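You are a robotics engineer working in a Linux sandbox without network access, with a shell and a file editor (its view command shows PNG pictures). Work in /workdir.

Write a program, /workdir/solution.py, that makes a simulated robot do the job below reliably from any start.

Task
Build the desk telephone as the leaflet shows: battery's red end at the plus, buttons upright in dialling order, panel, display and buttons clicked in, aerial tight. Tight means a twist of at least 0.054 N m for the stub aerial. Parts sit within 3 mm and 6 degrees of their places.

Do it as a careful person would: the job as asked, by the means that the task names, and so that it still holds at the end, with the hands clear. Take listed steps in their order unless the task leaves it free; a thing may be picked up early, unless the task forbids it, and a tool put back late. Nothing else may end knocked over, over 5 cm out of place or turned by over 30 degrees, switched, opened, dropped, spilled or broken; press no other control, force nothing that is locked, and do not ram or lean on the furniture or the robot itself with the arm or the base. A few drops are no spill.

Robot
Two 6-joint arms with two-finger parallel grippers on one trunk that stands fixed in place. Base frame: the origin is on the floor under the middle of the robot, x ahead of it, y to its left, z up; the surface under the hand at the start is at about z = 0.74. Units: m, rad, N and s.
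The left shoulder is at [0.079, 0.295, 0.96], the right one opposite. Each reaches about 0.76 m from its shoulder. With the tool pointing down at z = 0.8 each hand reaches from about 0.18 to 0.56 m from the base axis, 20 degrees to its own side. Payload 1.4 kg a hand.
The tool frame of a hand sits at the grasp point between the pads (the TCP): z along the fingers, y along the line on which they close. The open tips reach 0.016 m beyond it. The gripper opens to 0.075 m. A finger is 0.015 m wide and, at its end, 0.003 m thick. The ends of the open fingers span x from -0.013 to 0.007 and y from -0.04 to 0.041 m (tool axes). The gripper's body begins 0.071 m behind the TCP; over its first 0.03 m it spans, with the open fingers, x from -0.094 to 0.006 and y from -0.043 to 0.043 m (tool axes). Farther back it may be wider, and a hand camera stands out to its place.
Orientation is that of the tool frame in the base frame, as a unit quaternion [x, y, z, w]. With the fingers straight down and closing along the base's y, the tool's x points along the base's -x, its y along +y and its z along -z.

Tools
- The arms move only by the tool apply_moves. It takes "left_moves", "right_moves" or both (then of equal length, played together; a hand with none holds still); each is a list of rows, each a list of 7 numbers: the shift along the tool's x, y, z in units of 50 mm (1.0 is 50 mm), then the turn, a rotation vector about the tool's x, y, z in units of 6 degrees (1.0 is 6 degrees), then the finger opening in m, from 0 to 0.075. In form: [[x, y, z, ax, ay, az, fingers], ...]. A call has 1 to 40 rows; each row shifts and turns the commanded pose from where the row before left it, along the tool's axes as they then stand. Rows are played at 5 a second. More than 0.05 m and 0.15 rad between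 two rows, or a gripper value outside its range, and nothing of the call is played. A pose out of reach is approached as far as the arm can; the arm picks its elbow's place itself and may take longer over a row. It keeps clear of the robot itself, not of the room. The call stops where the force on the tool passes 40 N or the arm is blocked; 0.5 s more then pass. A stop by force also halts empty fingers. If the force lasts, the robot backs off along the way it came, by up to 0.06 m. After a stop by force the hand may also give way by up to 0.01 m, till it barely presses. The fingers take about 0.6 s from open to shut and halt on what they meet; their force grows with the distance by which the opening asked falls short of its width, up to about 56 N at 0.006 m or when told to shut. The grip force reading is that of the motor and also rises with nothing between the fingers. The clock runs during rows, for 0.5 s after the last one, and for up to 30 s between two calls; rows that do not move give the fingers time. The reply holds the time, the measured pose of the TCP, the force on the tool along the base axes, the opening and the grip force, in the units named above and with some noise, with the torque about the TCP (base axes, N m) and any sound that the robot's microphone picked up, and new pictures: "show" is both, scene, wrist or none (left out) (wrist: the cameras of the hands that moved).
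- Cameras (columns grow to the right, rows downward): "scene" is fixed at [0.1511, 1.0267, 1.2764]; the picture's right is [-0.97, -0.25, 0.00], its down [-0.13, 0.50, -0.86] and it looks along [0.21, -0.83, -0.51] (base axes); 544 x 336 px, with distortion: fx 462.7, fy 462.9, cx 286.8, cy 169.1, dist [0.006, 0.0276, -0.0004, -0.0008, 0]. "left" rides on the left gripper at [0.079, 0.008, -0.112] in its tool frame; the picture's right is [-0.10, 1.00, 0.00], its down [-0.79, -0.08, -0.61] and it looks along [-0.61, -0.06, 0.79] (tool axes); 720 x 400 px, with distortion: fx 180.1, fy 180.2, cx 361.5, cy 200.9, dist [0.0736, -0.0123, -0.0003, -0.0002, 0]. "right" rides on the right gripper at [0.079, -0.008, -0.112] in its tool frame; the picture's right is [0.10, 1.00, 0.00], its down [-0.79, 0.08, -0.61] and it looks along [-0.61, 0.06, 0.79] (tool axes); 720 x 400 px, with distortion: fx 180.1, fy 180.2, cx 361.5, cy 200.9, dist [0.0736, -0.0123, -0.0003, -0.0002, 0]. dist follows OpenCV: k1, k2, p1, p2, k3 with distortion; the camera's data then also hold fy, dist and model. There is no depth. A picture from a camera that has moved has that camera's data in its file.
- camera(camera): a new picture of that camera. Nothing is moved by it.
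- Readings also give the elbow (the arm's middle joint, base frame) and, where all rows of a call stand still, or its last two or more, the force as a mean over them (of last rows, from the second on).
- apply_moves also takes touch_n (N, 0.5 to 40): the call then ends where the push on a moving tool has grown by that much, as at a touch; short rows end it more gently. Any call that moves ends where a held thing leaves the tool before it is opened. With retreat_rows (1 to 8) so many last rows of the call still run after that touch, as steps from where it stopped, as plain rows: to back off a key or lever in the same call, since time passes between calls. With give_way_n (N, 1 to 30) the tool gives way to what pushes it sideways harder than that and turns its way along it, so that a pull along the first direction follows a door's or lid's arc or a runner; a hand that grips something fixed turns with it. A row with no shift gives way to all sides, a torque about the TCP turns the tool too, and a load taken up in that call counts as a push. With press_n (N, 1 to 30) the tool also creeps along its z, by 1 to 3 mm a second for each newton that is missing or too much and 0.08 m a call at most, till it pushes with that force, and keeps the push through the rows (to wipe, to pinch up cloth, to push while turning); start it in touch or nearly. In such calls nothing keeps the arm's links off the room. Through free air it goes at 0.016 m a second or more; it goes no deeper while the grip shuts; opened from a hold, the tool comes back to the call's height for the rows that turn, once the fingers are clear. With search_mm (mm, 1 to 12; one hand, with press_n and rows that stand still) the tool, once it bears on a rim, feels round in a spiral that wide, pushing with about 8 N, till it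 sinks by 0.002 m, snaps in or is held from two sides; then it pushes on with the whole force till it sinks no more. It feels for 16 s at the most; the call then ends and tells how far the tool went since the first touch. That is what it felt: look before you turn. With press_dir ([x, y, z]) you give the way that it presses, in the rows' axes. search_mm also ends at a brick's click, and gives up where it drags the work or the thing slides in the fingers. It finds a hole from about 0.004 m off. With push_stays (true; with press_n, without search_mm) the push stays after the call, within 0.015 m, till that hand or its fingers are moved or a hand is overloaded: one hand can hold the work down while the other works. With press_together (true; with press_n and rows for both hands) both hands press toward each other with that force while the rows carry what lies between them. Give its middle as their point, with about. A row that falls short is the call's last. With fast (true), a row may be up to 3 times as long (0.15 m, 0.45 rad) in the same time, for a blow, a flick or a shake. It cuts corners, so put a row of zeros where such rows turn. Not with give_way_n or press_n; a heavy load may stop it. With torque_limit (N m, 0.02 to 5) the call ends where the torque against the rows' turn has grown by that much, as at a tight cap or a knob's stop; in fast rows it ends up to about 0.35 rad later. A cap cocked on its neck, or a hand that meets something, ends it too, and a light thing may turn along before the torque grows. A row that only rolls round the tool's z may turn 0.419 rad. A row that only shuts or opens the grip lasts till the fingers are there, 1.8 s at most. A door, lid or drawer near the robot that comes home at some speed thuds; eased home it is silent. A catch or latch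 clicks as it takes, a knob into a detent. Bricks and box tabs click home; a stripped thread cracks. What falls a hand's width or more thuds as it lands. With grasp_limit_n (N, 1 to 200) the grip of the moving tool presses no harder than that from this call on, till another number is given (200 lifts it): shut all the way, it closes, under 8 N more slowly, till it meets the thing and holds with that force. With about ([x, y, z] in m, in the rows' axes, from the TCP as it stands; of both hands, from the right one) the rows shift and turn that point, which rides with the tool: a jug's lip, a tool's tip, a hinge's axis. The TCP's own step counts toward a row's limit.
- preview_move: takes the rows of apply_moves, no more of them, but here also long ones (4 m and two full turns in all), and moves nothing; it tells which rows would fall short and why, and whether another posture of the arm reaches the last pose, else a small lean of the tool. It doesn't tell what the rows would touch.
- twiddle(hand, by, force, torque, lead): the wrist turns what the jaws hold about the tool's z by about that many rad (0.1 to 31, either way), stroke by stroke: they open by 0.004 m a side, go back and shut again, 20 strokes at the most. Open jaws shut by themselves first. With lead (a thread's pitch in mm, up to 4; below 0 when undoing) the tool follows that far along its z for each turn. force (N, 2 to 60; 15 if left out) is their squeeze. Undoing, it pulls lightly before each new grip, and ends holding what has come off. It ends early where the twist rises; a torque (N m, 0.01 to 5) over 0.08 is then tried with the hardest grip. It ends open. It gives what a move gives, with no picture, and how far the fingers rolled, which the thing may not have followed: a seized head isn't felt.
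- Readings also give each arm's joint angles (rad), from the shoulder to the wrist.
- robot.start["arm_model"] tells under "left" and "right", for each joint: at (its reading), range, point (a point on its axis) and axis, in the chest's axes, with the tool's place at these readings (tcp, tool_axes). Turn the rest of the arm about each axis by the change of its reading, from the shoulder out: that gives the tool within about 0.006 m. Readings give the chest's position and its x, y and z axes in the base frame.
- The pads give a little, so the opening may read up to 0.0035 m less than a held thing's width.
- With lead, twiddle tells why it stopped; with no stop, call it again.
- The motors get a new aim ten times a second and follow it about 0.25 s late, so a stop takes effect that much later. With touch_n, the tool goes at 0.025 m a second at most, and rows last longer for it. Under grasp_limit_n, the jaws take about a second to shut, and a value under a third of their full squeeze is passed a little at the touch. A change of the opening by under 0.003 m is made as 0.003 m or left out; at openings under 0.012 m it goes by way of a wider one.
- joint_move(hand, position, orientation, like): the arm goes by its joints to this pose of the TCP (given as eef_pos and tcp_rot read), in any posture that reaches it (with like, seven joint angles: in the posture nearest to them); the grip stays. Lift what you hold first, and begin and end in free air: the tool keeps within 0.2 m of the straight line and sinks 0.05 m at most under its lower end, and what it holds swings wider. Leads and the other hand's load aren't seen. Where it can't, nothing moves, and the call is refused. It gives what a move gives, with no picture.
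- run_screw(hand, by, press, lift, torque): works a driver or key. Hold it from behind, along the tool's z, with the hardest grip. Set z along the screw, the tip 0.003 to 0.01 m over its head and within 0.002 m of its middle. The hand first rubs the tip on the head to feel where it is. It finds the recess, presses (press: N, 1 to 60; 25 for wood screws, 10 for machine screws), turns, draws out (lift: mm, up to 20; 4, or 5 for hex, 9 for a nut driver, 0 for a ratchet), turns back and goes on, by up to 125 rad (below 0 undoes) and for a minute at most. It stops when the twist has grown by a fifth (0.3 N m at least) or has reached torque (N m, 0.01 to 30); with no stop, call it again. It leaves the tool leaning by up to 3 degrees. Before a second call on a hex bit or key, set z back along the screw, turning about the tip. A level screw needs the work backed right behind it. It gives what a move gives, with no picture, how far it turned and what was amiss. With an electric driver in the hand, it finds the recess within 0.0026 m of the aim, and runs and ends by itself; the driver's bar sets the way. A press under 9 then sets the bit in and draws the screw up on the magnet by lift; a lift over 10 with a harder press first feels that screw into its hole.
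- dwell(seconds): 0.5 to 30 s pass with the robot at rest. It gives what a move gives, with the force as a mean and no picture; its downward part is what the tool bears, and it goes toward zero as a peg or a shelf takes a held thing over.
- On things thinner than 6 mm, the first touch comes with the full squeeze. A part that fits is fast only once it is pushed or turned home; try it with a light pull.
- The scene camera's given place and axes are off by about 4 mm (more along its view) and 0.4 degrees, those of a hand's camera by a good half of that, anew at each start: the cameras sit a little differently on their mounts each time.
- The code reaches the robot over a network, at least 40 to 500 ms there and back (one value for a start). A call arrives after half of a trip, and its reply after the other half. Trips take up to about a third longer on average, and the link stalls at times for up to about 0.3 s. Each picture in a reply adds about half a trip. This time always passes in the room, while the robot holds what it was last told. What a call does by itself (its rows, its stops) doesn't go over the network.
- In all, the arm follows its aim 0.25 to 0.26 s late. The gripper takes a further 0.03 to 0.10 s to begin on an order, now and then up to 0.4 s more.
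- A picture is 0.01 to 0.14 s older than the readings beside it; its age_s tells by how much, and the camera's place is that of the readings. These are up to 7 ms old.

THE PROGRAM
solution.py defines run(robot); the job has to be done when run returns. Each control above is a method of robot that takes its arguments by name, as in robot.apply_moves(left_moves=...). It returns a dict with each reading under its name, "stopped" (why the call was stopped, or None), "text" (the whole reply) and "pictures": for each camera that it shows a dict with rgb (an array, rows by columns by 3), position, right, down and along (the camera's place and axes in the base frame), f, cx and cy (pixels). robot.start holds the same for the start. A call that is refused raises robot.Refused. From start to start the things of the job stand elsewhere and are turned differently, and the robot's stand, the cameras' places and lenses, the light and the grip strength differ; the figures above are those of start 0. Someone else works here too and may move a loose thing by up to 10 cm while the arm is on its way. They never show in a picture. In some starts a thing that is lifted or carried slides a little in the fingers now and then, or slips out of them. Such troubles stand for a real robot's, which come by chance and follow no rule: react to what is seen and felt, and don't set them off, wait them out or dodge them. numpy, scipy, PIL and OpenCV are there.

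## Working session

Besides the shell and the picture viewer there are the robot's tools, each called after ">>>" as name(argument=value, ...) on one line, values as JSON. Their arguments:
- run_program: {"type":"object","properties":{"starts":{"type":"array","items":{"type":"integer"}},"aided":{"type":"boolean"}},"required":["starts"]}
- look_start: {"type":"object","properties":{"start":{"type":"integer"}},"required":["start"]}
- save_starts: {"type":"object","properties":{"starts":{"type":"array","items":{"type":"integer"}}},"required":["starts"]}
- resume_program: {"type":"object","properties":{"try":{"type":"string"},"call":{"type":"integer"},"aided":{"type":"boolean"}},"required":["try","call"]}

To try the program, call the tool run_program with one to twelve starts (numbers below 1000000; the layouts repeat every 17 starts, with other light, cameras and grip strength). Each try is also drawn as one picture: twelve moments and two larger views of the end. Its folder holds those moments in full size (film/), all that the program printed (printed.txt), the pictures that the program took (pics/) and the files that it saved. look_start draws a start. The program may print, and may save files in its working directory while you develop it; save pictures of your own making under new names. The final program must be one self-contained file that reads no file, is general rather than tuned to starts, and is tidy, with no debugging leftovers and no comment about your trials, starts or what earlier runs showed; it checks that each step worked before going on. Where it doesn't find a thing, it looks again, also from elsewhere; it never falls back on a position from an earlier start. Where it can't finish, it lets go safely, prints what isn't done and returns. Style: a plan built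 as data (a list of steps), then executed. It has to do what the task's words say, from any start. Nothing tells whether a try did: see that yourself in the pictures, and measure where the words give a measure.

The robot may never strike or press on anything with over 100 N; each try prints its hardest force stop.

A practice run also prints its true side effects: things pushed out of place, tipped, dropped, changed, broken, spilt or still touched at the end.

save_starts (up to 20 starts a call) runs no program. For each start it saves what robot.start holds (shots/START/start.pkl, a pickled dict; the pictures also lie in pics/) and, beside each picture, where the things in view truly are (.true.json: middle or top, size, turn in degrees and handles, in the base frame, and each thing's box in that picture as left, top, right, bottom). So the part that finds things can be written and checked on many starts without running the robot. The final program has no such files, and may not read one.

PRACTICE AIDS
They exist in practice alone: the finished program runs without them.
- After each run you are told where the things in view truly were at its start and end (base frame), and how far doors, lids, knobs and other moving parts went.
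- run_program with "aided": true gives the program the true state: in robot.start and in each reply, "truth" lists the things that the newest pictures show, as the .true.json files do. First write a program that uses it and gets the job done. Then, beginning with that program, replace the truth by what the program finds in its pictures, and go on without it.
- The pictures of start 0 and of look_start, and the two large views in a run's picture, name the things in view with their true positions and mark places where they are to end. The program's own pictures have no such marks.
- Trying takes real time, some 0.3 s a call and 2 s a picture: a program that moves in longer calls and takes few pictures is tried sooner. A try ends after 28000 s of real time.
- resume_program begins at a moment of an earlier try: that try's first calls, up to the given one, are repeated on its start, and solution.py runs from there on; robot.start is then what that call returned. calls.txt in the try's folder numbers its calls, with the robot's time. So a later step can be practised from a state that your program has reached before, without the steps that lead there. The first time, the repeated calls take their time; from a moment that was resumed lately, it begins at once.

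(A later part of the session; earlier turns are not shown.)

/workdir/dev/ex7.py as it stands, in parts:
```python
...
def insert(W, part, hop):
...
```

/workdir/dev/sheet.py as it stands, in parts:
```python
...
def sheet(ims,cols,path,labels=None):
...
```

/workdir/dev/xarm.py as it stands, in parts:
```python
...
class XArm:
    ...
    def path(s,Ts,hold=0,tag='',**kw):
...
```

```bash
cd /workdir; head -75 runs/011_start0/printed.txt
```

```text
 pick speaker left #12 sup 0.76 [ 1.3 -0.6 -0.2 -0.8 -0.   2.3] hover err [-0.8 -1.8 -1.9 -0.4  0.4  0.7]
  grip True [ 0.1  0.3 -0.9 -0.2  0.2 -0. ] w 20.2 f 56 #20 sup 0.70 [ 0.4  0.   0.5  0.5 -0.3 -0. ] z -1.1
   high #23 phone 0.78 [0.3 0.9 0.3 0.  0.1 0. ] held 0.74 [ 0.2 -0.1 -0.3  0.3 -0.8 -0. ] rel [ 2.2 -3.5 16.9 -0.9 -0.8  0.5]
   low  #26 phone 0.79 [ 0.2  0.3  0.  -0.   0.1  0. ] held 0.70 [-0.2 -0.   0.3  0.2  0.  -0. ] rel [ 1.2  0.7  5.  -0.2 -0.1  0. ]
   settle True 2 [ 0.3  0.2 -0.3  0.   0.3 -0.2]
   down [-0.9 -0.3  1.6  0.5  0.4 -0.3] [-1.2, 2.5, 0.9] 
   down [ 0.3 -0.1 -0.4  0.7  0.4 -0.2] [-3.1, 1.9, 0.6] 
   in   #31 phone 0.79 [ 0.1  0.  -0.   0.  -0.   0. ] held 0.53 [ 0.3  0.3 -2.  -0.2 -2.6  0. ] rel [ 0.8  0.7  1.7 -0.3 -1.9 -0.3]
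   done #34 0.78 0.67 [-0.7  0.3  2.3 -0.8 -0.1  0.3]
 pick battery left #36 sup 0.63 [-0.   0.4 -0.3  0.  -0.3 -0.6] hover err [ 1.  -1.7 -3.1 -0.5  0.4 -0.4]
  grip True [-0.  -0.4  0.4  0.2  0.2 -0.4] w 44.9 f 56 #42 sup 0.63 [-0.7  0.3  0.7  0.   0.3 -0.3] z -1.1
   high #45 phone 0.78 [-0.9 -1.9  0.4 -0.1 -0.3  0. ] held 0.74 [-0.4 -0.   0.4  0.1 -0.1 -0.3] rel [-1.6  2.9 18.8  0.1  0.3 -0.6]
   low  #50 phone 0.77 [-0.2 -0.8  0.   0.  -0.1  0. ] held 0.75 [-0.9 -0.1  0.8  0.  -2.6 -0.1] rel [-1.2  0.4  3.8  2.4  0.2  0.3]
   settle True 3 [-0.6  0.2  0.1  0.1  0.4 -0.1]
   down [-1.7  0.5  2.8  0.3  0.9 -0.2] [-3.7, 1.3, 0.3] 
   down [-2.   0.2 -0.4  0.3  1.2 -0.2] [-3.6, 1.1, 1.4] 
   in   #56 phone 0.79 [ 0.3  0.8 -0.3 -0.1  0.  -0.1] held 0.72 [ 2.1  0.4 -2.5  0.1  3.2  0. ] rel [ 0.  -2.9  3.6 -4.3  0.3 -0.1]
   done #59 0.73 0.73 [-0.4 -1.   1.4 -5.5 -1.5  1.2]
 pick board left #61 sup 0.78 [ 0.5 -3.1 -2.  -0.3  0.2 -0.1] hover err [-0.4 -0.6  2.5  0.3  0.   1. ]
  grip False [ 0.  -0.9  0.9 -0.5 -0.3  0.1] w 26.7 f 56 #74 sup 0.77 [ 0.6  0.  -0.   0.1 -0.2  0.1] z 5.2
   high #77 phone 0.74 [-0.  -1.9 -1.  -0.1 -0.1 -0.1] held 0.75 [ 1.1  0.3 -1.5 -0.3 -0.1 -0. ] rel [-4.6 -0.6 26.2 -0.1  0.6  1.2]
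   low  #81 phone 0.73 [0.  0.2 0.  0.  0.  0.1] held 0.80 [-1.2 -0.2  1.3  0.3  0.1  0. ] rel [ 3.3 -1.5  7.2 -0.3  0.4 -0.9]
   settle True 2 [-0.2 -0.3 -0.6  0.   0.   0. ]
   down [ 1.8 -0.9  5.9 -0.  -0.   0.1] [-3.0, 0.7, 1.1] 
   down [ 0.9 -1.   3.8 -0.2  0.3  0.2] [0.4, 1.8, 11.8] 
   in   #86 phone 0.72 [ 0.2 -0.2  0.1  0.1  0.1  0.1] held 0.80 [-0.  -0.   0.1  0.   0.   0. ] rel [ 3.5  1.3  6.2 -0.1 -0.4 -0. ]
   done #89 0.67 0.23 [ 0.6  0.8  0.1  0.4  0.1 -0.5]
 pick panel left #91 sup 0.67 [ 0.3 -0.2 -0.3  0.   0.3 -0. ] hover err [ 0.4 -1.4 -3.8 -0.8 -0.1  0.5]
  grip True [ 0.2  0.  -1.1  0.1  0.7  0. ] w 39.2 f 56 #96 sup 0.71 [-0.   0.2 -0.1  0.1 -0.   0. ] z -0.9
   high #99 phone 0.68 [ 0.4  1.3 -0.2 -0.1  0.1  0.1] held 0.68 [-0. -0.  0.  0. -0.  0.] rel [ 4.5  4.6 20.2  0.8 -0.4 -0.4]
   low  #103 phone 0.66 [-0.2 -0.5  0.3 -0.  -0.2 -0. ] held 0.64 [ 0.  0. -0. -0.  0.  0.] rel [ 0.3 -1.9  4.6 -0.4  0.3 -0.1]
   settle True 6 [-0.5 -0.  -0.3  0.1  0.1  0.1]
   down [-0.3 -0.3  3.8  0.1  0.1  0.1] [-3.2, 2.2, 0.2] 
   down [-0.6  1.   1.1  0.5  0.6  0.1] [-4.5, 2.8, 2.2] 
   in   #112 phone 0.62 [ 0.8 -0.9 -0.5 -0.   0.3 -0. ] held 0.64 [-0. -0.  0.  0.  0.  0.] rel [-0.2 -0.5  2.5 -0.5  0.4  0.2]
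   press 8 [-1.6  1.7  0.5  0.6  0.3  0.1] [-1.95, 1.26, 6.56] None 
   press 15 [-1.8  2.1 -0.9  0.6  0.3  0.1] [-1.16, 0.31, 13.32] None 
   press 25 [-1.5  3.4 -2.5  1.1  0.1  0.2] [-0.23, -0.83, 21.8] None 
   done #118 0.24 0.63 [-2.1 -2.   2.   0.3  0.1 -1.3]
 pick display right #121 sup 0.82 [-0.4 -0.1 -0.1  0.5  0.2  0.4] hover err [-5.4  1.8  1.5 -0.2  0.2  0.4]
  grip True [-0.4  0.3 -0.1 -0.2  0.5 -0.1] w 30.9 f 57 #129 sup 0.80 [-0.7  0.2  1.1 -0.1  0.1 -0.1] z -1.7
   put #132 0.79 [-0.3 -0.   0.2  0.   0.5 -0. ]
 pick display right #138 sup 0.82 [ 1.5  0.7  0.5 -0.2  0.2 -0.2] hover err [-1.  -1.3 -1.6 -0.9  0.5 -0.5]
  grip True [ 0.4  0.3  0.7 -0.4  0.2  0.1] w 30.7 f 56 #144 sup 0.79 [ 0.4 -0.1 -0.1 -0.1 -0.3 -0. ] z 0.3
   put #147 0.78 [ 0.  -0.   0.1  0.1  0.  -0.1]
 pick display right #155 sup 0.83 [ 2.4  0.3  0.1 -0.1  0.1 -0. ] hover err [ 0.5 -2.8 -4.9 -0.9  0.3  0.1]
  grip True [ 0.5 -0.3  0.4 -0.2  0.3 -0.1] w 30.7 f 56 #166 sup 0.79 [ 0.6 -0.   0.1 -0.1 -0.2  0. ] z -0.4
   put #169 0.76 [ 0.3 -0.1 -0.3  0.1  0.3 -0.1]
 pick display right #174 sup 0.49 [ 0.3  1.5 -0.3  0.4  0.2 -0.1] hover err [-2.5 -1.2 -2.7  0.4  1.   0.2]
  grip True [ 0.9  0.2  0.6 -0.3  0.2  0.2] w 30.7 f 57 #178 sup 0.74 [-0.5  0.1 -0.3 -0.   0.3 -0. ] z -0.4
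   high #181 phone 0.36 [-2.3 -2.2  1.4 -0.9 -0.1 -1. ] held 0.78 [ 0.6 -0.1 -0.8  0.1  0.2 -0.2] rel [ 0.8  3.4 22.5 -0.4 -0.1  0.2]
   low  #188 phone 0.35 [-0.3 -0.3  0.1  0.  -0.1 -0. ] held 0.77 [ 0.  -0.  -0.   0.1  0.  -0. ] rel [-2.4  2.6 11.9  1.   0.5 -0. ]
   settle True 7 [-0.1 -0.2  0.  -0.2  0.1 -0.2]
   down [-0.9 -0.4  9.1 -0.4  0.3 -0.2] [-4.6, -4.6, 4.7] 
   down [-0.7 -0.2  5.4 -0.7  0.9 -0.4] [-5.1, -5.5, 14.0] 
   in   #198 phone 0.33 [-0.8 -0.7 -0.5 -0.6  1.6  0.7] held 0.76 [ 0.4  0.  -0.1 -0.   1.7  0.1] rel [-0.7  0.9 10.6  0.4 -1.5 -1.2]
   press 8 [-0.6 -0.7  8.2 -1.9 -0.3 -1.3] [-3.81, -5.08, 10.45] None 
   press 15 [-0.9  0.2  4.5 -1.5 -0.3 -1.3] [-0.58, -1.66, 13.44] None 
   press 25 [-1.1  0.7  1.  -1.   0.2 -1.1] [-0.77, -3.84, 20.62] None 
   done #204 0.34 0.43 [-0.7 -0.5  1.4  1.2  1.8  0.1]
Traceback (most recent call last):
  File "solution.py", line 1273, in run
    try: main(R)
         ~~~~^^^
  File "solution.py", line 1256, in main
    for n in ('speaker', 'battery', 'board', 'panel', 'display', 'button 5', 'button 6', 'button 2', 'handset'): fit(W, n)
                                                                                                                 ~~~^^^^^^
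  File "solution.py", line 1244, in fit
    hop = first_hop(W, part, W.phone.T @ part.seat); pick(W, part, hop)
                                                     ~~~~^^^^^^^^^^^^^^
  File "solution.py", line 1202, in pick
    W.travel(arm, shift(z=HOVER) @ part.T @ tool); v = W.look(arm); T0 = part.T
    ~~~~~~~~^^^^^^^^^^^^^^^^^^^^^^^^^^^^^^^^^^^^^
  File "solution.py", line 1079, in travel
    arm.command(aims + [arm.calibration.reading(goal)])
```

View /workdir/runs/011_start0/film.png

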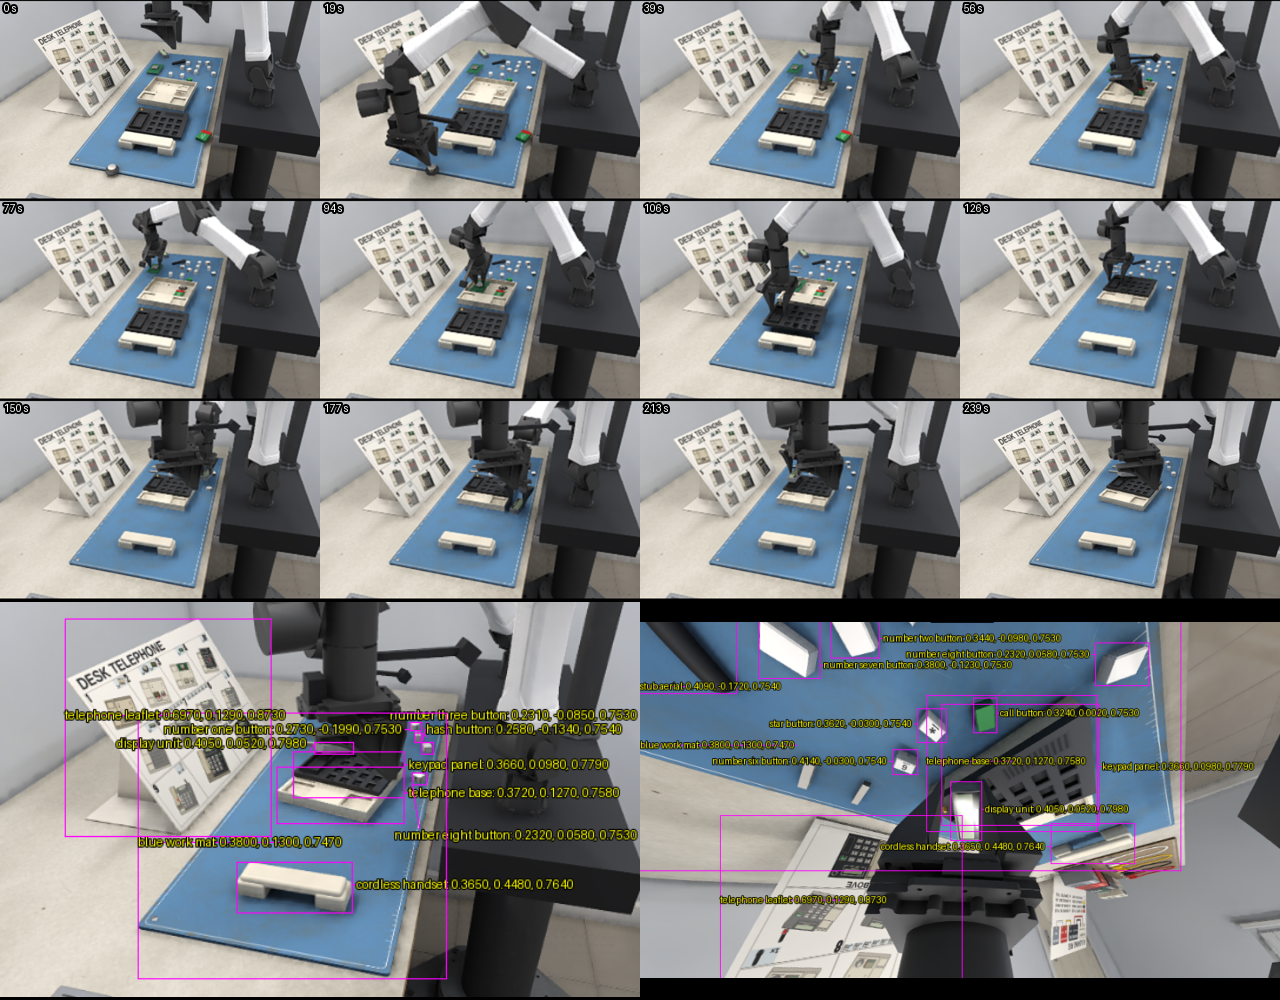

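```bash
cd /workdir; cat > dev/pv.py <<'E'
"pv.py run cols zoom x0,y0,w,h n n n ... : crops of a run's pictures (turned upright)"
import sys,glob,cv2,numpy as np
sys.path.insert(0,'/workdir/dev'); from sheet import sheet
run,cols,z=sys.argv[1],int(sys.argv[2]),float(sys.argv[3]); x,y,w,h=map(int,sys.argv[4].split(',')); ims=[]
d=glob.glob(f'/workdir/runs/{run}*')[0]
for n in sys.argv[5:]:
    if n[0]=='d':
        im=cv2.imread(glob.glob(f'{d}/dbg_{int(n[1:]):04d}.jpg')[0])[...,::-1]; im=cv2.resize(im[2*y:2*(y+h),2*x:2*(x+w)],None,fx=z/2,fy=z/2,interpolation=cv2.INTER_AREA if z<2 else cv2.INTER_CUBIC)
    else:
        im=cv2.imread(glob.glob(f'{d}/pics/{int(n):03d}_*.png')[0])[::-1,::-1,::-1]; im=cv2.resize(im[y:y+h,x:x+w],None,fx=z,fy=z,interpolation=cv2.INTER_CUBIC)
    ims.append((255*(im/255.)**.75).astype(np.uint8))
sheet(ims,cols,'/tmp/a.png',sys.argv[5:])
E
python dev/pv.py 011 3 2 240,120,240,170 26 31 34 50 56 59 81 86 89
```

```text
Traceback (most recent call last):
  File "/workdir/dev/pv.py", line 10, in <module>
    im=cv2.imread(glob.glob(f'{d}/pics/{int(n):03d}_*.png')[0])[::-1,::-1,::-1]; im=cv2.resize(im[y:y+h,x:x+w],None,fx=z,fy=z,interpolation=cv2.INTER_CUBIC)
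                  ~~~~~~~~~~~~~~~~~~~~~~~~~~~~~~~~~~~~~~~~~^^^
IndexError: list index out of range
```

View /tmp/a.png

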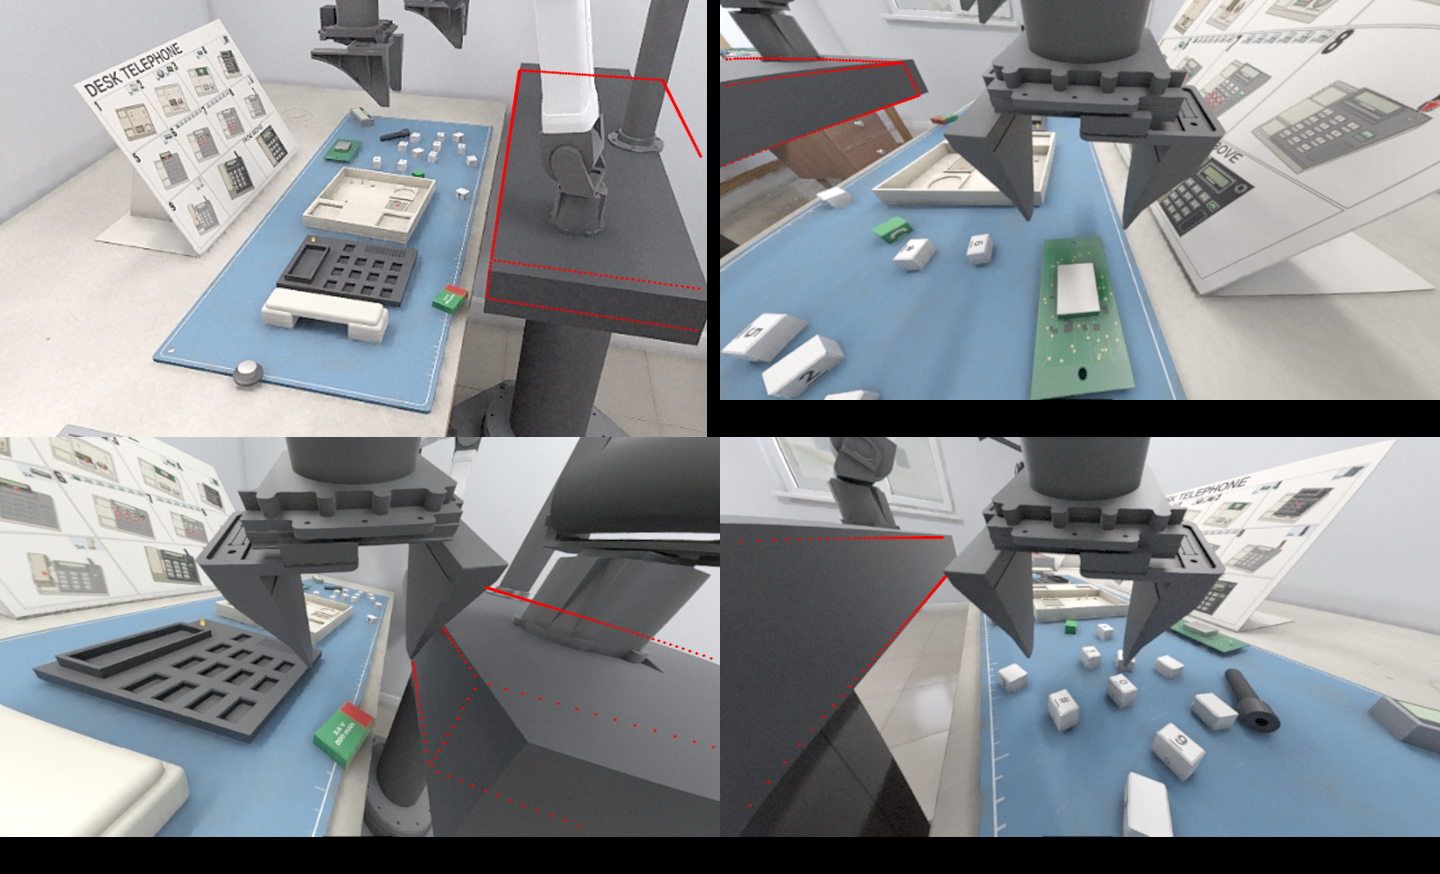

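```bash
cd /workdir; ls runs/011_start0/pics | grep png | tr '\n' ' '; ls runs/011_start0; sed -n 1,14p runs/011_start0/calls.txt
```

```text
000_left.png 000_right.png 000_scene.png 004_right.png 006_right.png 010_left.png 012_left.png 015_left.png 024_left.png 028_left.png 031_left.png 037_left.png 040_left.png 043_left.png 050_left.png 053_left.png 059_left.png 066_left.png 069_left.png 072_left.png 087_left.png 090_left.png 095_left.png 101_left.png 104_left.png 107_left.png 112_left.png 116_left.png 121_left.png 131_left.png 138_left.png 142_right.png 151_right.png 155_right.png 161_right.png 168_right.png 171_right.png 180_right.png 192_right.png 196_right.png 202_right.png 206_right.png 210_right.png 217_right.png 228_right.png 234_right.png calls.txt
film
film.png
pics
printed.txt
rec.pkl
solution.py
1 2.9 s apply_moves
2 5.1 s apply_moves
3 5.2 s camera
4 7.5 s apply_moves
5 7.6 s camera
6 10.7 s apply_moves
7 12.8 s apply_moves
8 12.9 s camera
9 15.4 s apply_moves
10 15.5 s camera
11 19.4 s apply_moves
12 19.6 s camera
13 20.6 s apply_moves
14 21.4 s apply_moves
```

```bash
cd /workdir && ls && ls src dev runs | head -100 && wc -l src/*.py dev/*.py
```

```text
__pycache__
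dev
pics
runs
shots
solution.py
src
start0
tools_truth.py
dev:
ba.py
ba0.py
ex1.py
ex2.py
ex3.py
ex4.py
ex5.py
ex6.py
ex7.py
exlib.py
harness.py
kin0.py
known0.py
lib0.py
load.py
mk.sh
models.py
pv.py
sheet.py
track.py
v5.py
vis0.py
xarm.py

runs:
002_start1
003_start0
004_start0
004_start6
005_start0
006_start0
007_start12
007_start13
007_start3
007_start4
008_start12
008_start3
009_start12
009_start3
010_start0
011_start0

src:
a_geo.py
b_shape.py
c_chain.py
d_view.py
e_hand.py
f_calib.py
g_parts.py
h_arm.py
i_room.py
j_world.py
l_route.py
    82 src/a_geo.py
   129 src/b_shape.py
    71 src/c_chain.py
   182 src/d_view.py
    53 src/e_hand.py
   100 src/f_calib.py
   180 src/g_parts.py
    99 src/h_arm.py
    47 src/i_room.py
   146 src/j_world.py
    96 src/l_route.py
    57 dev/ba.py
    76 dev/ba0.py
    19 dev/ex1.py
    31 dev/ex2.py
    28 dev/ex3.py
    32 dev/ex4.py
    57 dev/ex5.py
    28 dev/ex6.py
    62 dev/ex7.py
    27 dev/exlib.py
    19 dev/harness.py
    30 dev/kin0.py
     8 dev/known0.py
    44 dev/lib0.py
     6 dev/load.py
    75 dev/models.py
    12 dev/pv.py
    14 dev/sheet.py
    31 dev/track.py
     6 dev/v5.py
    69 dev/vis0.py
    26 dev/xarm.py
  1942 total
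```

```bash
cd /workdir && cat src/a_geo.py src/b_shape.py src/c_chain.py
```

```text
import collections
import copy
import functools
import itertools
import re

import cv2
import numpy as np
from scipy.linalg import block_diag
from scipy.ndimage import minimum
from scipy.spatial import ConvexHull
from scipy.spatial.transform import Rotation

MM = 0.001
DEG = np.pi / 180
UP = np.array([0.0, 0.0, 1.0])


# ---------------------------------------------------------------- poses (4 x 4 matrices)

def unit(v):
    return v / (np.linalg.norm(v, axis=-1, keepdims=True) + 1e-12)


def rotation(vector):
    return cv2.Rodrigues(np.asarray(vector, float))[0]


def rotvec(matrix):
    return Rotation.from_matrix(matrix[:3, :3]).as_rotvec()


def pose(position=(0, 0, 0), turn=None):
    T = np.eye(4)
    T[:3, 3] = position
    if turn is not None:
        T[:3, :3] = turn
    return T


def shift(x=0.0, y=0.0, z=0.0):
    return pose((x, y, z))


def spin(axis, degrees):
    return pose(turn=rotation(np.eye(3)["xyz".index(axis)] * degrees * DEG))


def flat_pose(x, y, z, yaw):
    return shift(x, y, z) @ spin("z", yaw)


def inverse(T):
    return pose(-T[:3, :3].T @ T[:3, 3], T[:3, :3].T)


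def apply(T, points):
    return np.asarray(points, float) @ T[:3, :3].T + T[:3, 3]


def nudge(T, d):
    """T shifted by d[:3] and turned by d[3:] about its own origin, both in the outer axes."""
    return pose(T[:3, 3] + d[:3], rotation(d[3:]) @ T[:3, :3])


def gap(A, B):
    """The nudge that takes B to A."""
    return np.r_[A[:3, 3] - B[:3, 3], rotvec(A[:3, :3] @ B[:3, :3].T)]


def yaw_of(T):
    return np.degrees(np.arctan2(T[1, 0], T[0, 0]))


def wrap(degrees, period=360.0):
    return (degrees + period / 2) % period - period / 2


def angle_between(a, b):
    return np.degrees(np.arccos(np.clip(np.dot(unit(a), unit(b)), -1, 1)))


# ---------------------------------------------------------------- shapes (built in mm, kept in m)

SHARP, HOLLOW, ROUND, LINE = 0, 1, 2, 3


class Shape:
    """A thing as the edges that a camera sees on it and the convex solids that hide what is behind."""

    def __init__(self, spacing=3.0):
        self.spacing = spacing
        self.rows = []
        self.solids = []
        self.corners = []

    def edge(self, a, b, normal_a, normal_b, kind=SHARP, weight=1.0):
        a, b = np.array(a, float), np.array(b, float)
        length = np.linalg.norm(b - a)
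        count = max(1, int(round(length / self.spacing)))
        margin = min(1.0, 0.25 * length) / length
        for f in margin + (1 - 2 * margin) * (np.arange(count) + 0.5) / count:
            self.rows.append(np.r_[(a + f * (b - a)) * MM, unit(b - a), unit(np.array(normal_a, float)),
                                   unit(np.array(normal_b, float)), kind, weight])

    def solid(self, points, edges=True, smooth=0.0, foot=1.0, weight=1.0):
        """A convex solid. Creases under `smooth` degrees show only in outline; `foot` weighs the lowest edges."""
        points = np.array(points, float)
        hull = ConvexHull(points)
        planes = np.unique(np.round(hull.equations, 5), axis=0)
        self.solids.append(planes * [1, 1, 1, MM])
        self.corners.append(points[hull.vertices] * MM)
        if not edges:
            return
        lowest = points[:, 2].min() + 1e-6
        for i, (face, neighbours) in enumerate(zip(hull.simplices, hull.neighbors)):
            for k, j in enumerate(neighbours):
                crease = angle_between(hull.equations[i, :3], hull.equations[j, :3])
                a, b = points[np.delete(face, k)]
                share = weight * (foot if max(a[2], b[2]) < lowest else 1.0)
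                if j > i and crease > 0.5 and share > 0:
                    self.edge(a, b, hull.equations[i, :3], hull.equations[j, :3],
                              ROUND if crease < smooth else SHARP, share)

    def box(self, x0, x1, y0, y1, z0, z1, **style):
        self.solid(list(itertools.product((x0, x1), (y0, y1), (z0, z1))), **style)

    def lathe(self, x, y, profile, sides=16, **style):
        self.solid([(*p, z) for r, z in profile for p in circle(x, y, r, sides)], smooth=400 / sides, **style)

    def rounded(self, x0, x1, y0, y1, z0, z1, r, **style):
        turns = np.radians([0, 30, 60, 90])
        ball = [(np.cos(a) * np.cos(b), np.sin(a) * np.cos(b), np.sin(b)) for a in turns for b in turns]
        points = [(x + sx * r * u, y + sy * r * v, z + sz * r * w) for u, v, w in ball
                  for x, sx in ((x0 + r, -1), (x1 - r, 1)) for y, sy in ((y0 + r, -1), (y1 - r, 1))
                  for z, sz in ((z0 + r, -1), (z1 - r, 1))]
        self.solid(np.unique(np.round(points, 6), axis=0), smooth=60, **style)

    def loop(self, outline, z, before, after, kind=SHARP, weight=1.0):
        """Edges round an outline; the two faces' normals are given as (outward, upward)."""
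        for a, b in zip(outline, np.roll(outline, -1, axis=0)):
            out = unit(np.array([b[1] - a[1], a[0] - b[0], 0.0]))
            self.edge((*a, z), (*b, z), before[0] * out + before[1] * UP, after[0] * out + after[1] * UP,
                      kind, weight)

    def mark(self, outline, z, weight=1.0):
        self.loop(outline, z, (0, 1), (0, 1), weight=weight)

    def pocket(self, x, y, width, length, top, chamfer, weight=1.0):
        self.loop(rectangle(x, y, width + 2 * chamfer, length + 2 * chamfer), top, (0, 1), (-1, 1), weight=weight)
        self.loop(rectangle(x, y, width, length), top - chamfer, (-1, 1), (-1, 1), weight=weight)

    def ring(self, x, y, width, length, wall, z0, z1):
        """Four walls round a hollow of that width and length; they hide things but bring no edges."""
        for side in (-1, 1):
            self.box(x + side * width / 2, x + side * (width / 2 + wall), y - length / 2 - wall,
                     y + length / 2 + wall, z0, z1, edges=False)
            self.box(x - width / 2, x + width / 2, y + side * length / 2, y + side * (length / 2 + wall), z0, z1,
                     edges=False)

    def joined(self, other, T):
        """This shape with another one fixed to it at T."""
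        both, turn = Shape(self.spacing), T[:3, :3].T
        rows = np.array(other.rows)
        both.rows = self.rows + list(np.c_[apply(T, rows[:, :3]), rows[:, 3:12] @ block_diag(turn, turn, turn),
                                           rows[:, 12], rows[:, 13] * other.spacing / self.spacing])
        both.solids = self.solids + [planes @ inverse(T) for planes in other.solids]
        both.corners = self.corners + [apply(T, corners) for corners in other.corners]
        return both.done()

    def done(self):
        rows = np.array(self.rows).reshape(-1, 14)
        self.points, self.tangents, self.normal_a, self.normal_b = (rows[:, i:i + 3] for i in (0, 3, 6, 9))
        self.kind, self.weight = rows[:, 12], rows[:, 13]
        self.hull = np.vstack(self.corners)
        self.low, self.high = self.hull.min(0), self.hull.max(0)
        self.middle, self.radius = (self.low + self.high) / 2, np.linalg.norm(self.high - self.low) / 2
        return self

    def facing(self, eye):
        """Which edge points face an eye that is given in the shape's own frame."""
        sight = unit(eye - self.points)
        a, b = (sight * self.normal_a).sum(1), (sight * self.normal_b).sum(1)
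        return np.select([self.kind == SHARP, self.kind == ROUND],
                         [np.maximum(a, b) > 0.03, a * b < 0], np.minimum(a, b) > 0.03)

    def hides(self, eye, points, grow=-0.15 * MM):
        """Which of the points lie behind the shape for that eye."""
        hidden = np.zeros(len(points), bool)
        near = np.linalg.norm(np.cross(unit(points - eye), self.middle - eye), axis=1) < self.radius + grow
        for planes in self.solids if near.any() else ():
            at_eye = (planes[:, :3] @ eye + planes[:, 3] - grow)[:, None]
            at_point = planes[:, :3] @ points[near].T + planes[:, 3:] - grow
            crossing = at_eye / (at_eye - at_point + 1e-15)
            enter = np.where(at_eye > 0, np.where(at_point < 0, crossing, 2.0), 0.0).max(0)
            leave = np.where((at_eye <= 0) & (at_point > 0), crossing, 1.0).min(0)
            hidden[near] |= enter < leave
        return hidden

    def distance(self, points):
        """Roughly how far each point (of an array of any layout) lies outside the shape."""
        return np.min([(points @ planes[:, :3].T + planes[:, 3]).max(-1) for planes in self.solids], axis=0)


def rectangle(x, y, width, length):
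    return np.array([(-1, -1), (1, -1), (1, 1), (-1, 1)]) * [width / 2, length / 2] + [x, y]


def circle(x, y, radius, sides=16):
    turns = (np.arange(sides) + 0.5) * 2 * np.pi / sides
    return np.c_[x + radius * np.cos(turns), y + radius * np.sin(turns)]


# ---------------------------------------------------------------- the arm's kinematics

JOINTS = [0, 1, 3, 4, 5, 6]


def turns_about(axis, point, angles):
    """The poses that turn by each of the angles about a line."""
    K = np.cross(np.eye(3), axis)
    angles = np.asarray(angles)[..., None, None]
    T = np.zeros(angles.shape[:-2] + (4, 4))
    T[..., :3, :3] = np.eye(3) + np.sin(angles) * K + (1 - np.cos(angles)) * (K @ K)
    T[..., :3, 3] = point - T[..., :3, :3] @ point
    T[..., 3, 3] = 1
    return T


class Chain:
    """A swivel, three parallel hinges and a wrist of two joints, laid out at the posture `home`."""

    home = np.array([0, 0, 0, 0, np.pi / 2, 0])

    def __init__(self, model, chest):
        self.low, self.high = np.array(model["range"])[JOINTS].T
        points = apply(chest, np.array(model["point"])[JOINTS])
        axes = unit(np.array(model["axis"])[JOINTS] @ chest[:3, :3].T)
        tool = chest @ pose(model["tcp"], Rotation.from_matrix(np.array(model["tool_axes"]).T).as_matrix())
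        for j, change in enumerate(self.home - np.array(model["at"])[JOINTS]):
            T = turns_about(axes[j], points[j], change)
            points[j:], axes[j:], tool = apply(T, points[j:]), axes[j:] @ T[:3, :3].T, T @ tool
        self.points, self.axes, self.tool = points, axes, tool
        self.wrist = points[5] + axes[5] * (axes[5] @ (points[4] - points[5]))

    def links(self, q):
        """How each link has moved from home, for one posture or many."""
        frames = [np.eye(4)]
        for j in range(6):
            frames.append(frames[-1] @ turns_about(self.axes[j], self.points[j], q[..., j] - self.home[j]))
        return frames

    def forward(self, q):
        return self.links(q)[-1] @ self.tool

    def solve(self, T):
        """Joint angles for tool poses, and how far (rad) they are from the nearest limit: below 0 out of reach."""
        def planar(v):
            return v[..., 0] + 1j * v[..., 2]

        moved = T @ inverse(self.tool)
        wrist = moved[..., :3, :3] @ self.wrist + moved[..., :3, 3] - self.points[0]
        azimuth = np.arctan2(wrist[..., 1], wrist[..., 0])
        turn = turns_about(UP, np.zeros(3), -azimuth)[..., :3, :3] @ moved[..., :3, :3]
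        pointing = turn @ self.axes[5]
        side = np.cross(self.axes[4], self.axes[5])
        lean = np.angle(planar(self.axes[5]) / planar(pointing))
        shoulder, elbow, hinge = planar(self.points[1:4])
        upper, fore = elbow - shoulder, hinge - elbow
        span = (np.hypot(wrist[..., 0], wrist[..., 1]) + 1j * wrist[..., 2] + planar(self.points[0]) - shoulder
                - (planar(self.wrist) - hinge) * np.exp(-1j * lean))
        cosine = (abs(span) ** 2 - abs(upper) ** 2 - abs(fore) ** 2) / (2 * abs(upper) * abs(fore))
        bend = np.arccos(np.clip(cosine, -1, 1))
        q3 = np.angle(fore / upper) + bend
        q2 = np.angle((upper + fore * np.exp(-1j * q3)) / span)
        across = np.einsum("...ji,...j->...i", turn, turns_about(self.axes[1], np.zeros(3), lean)[..., :3, :3]
                           @ self.axes[4])
        q = np.stack([azimuth * self.axes[0, 2], q2, q3, wrap(lean - q2 - q3, 2 * np.pi),
                      np.pi / 2 + np.arcsin(np.clip(pointing[..., 1] * side[1], -1, 1)),
                      np.arctan2(across @ side, across @ self.axes[4])], axis=-1)
        room = np.minimum(q - self.low, self.high - q).min(-1)
        return q, np.minimum(room, np.where(cosine < 1, 0.5 * bend - 0.15, -0.15 - (cosine - 1)))
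```

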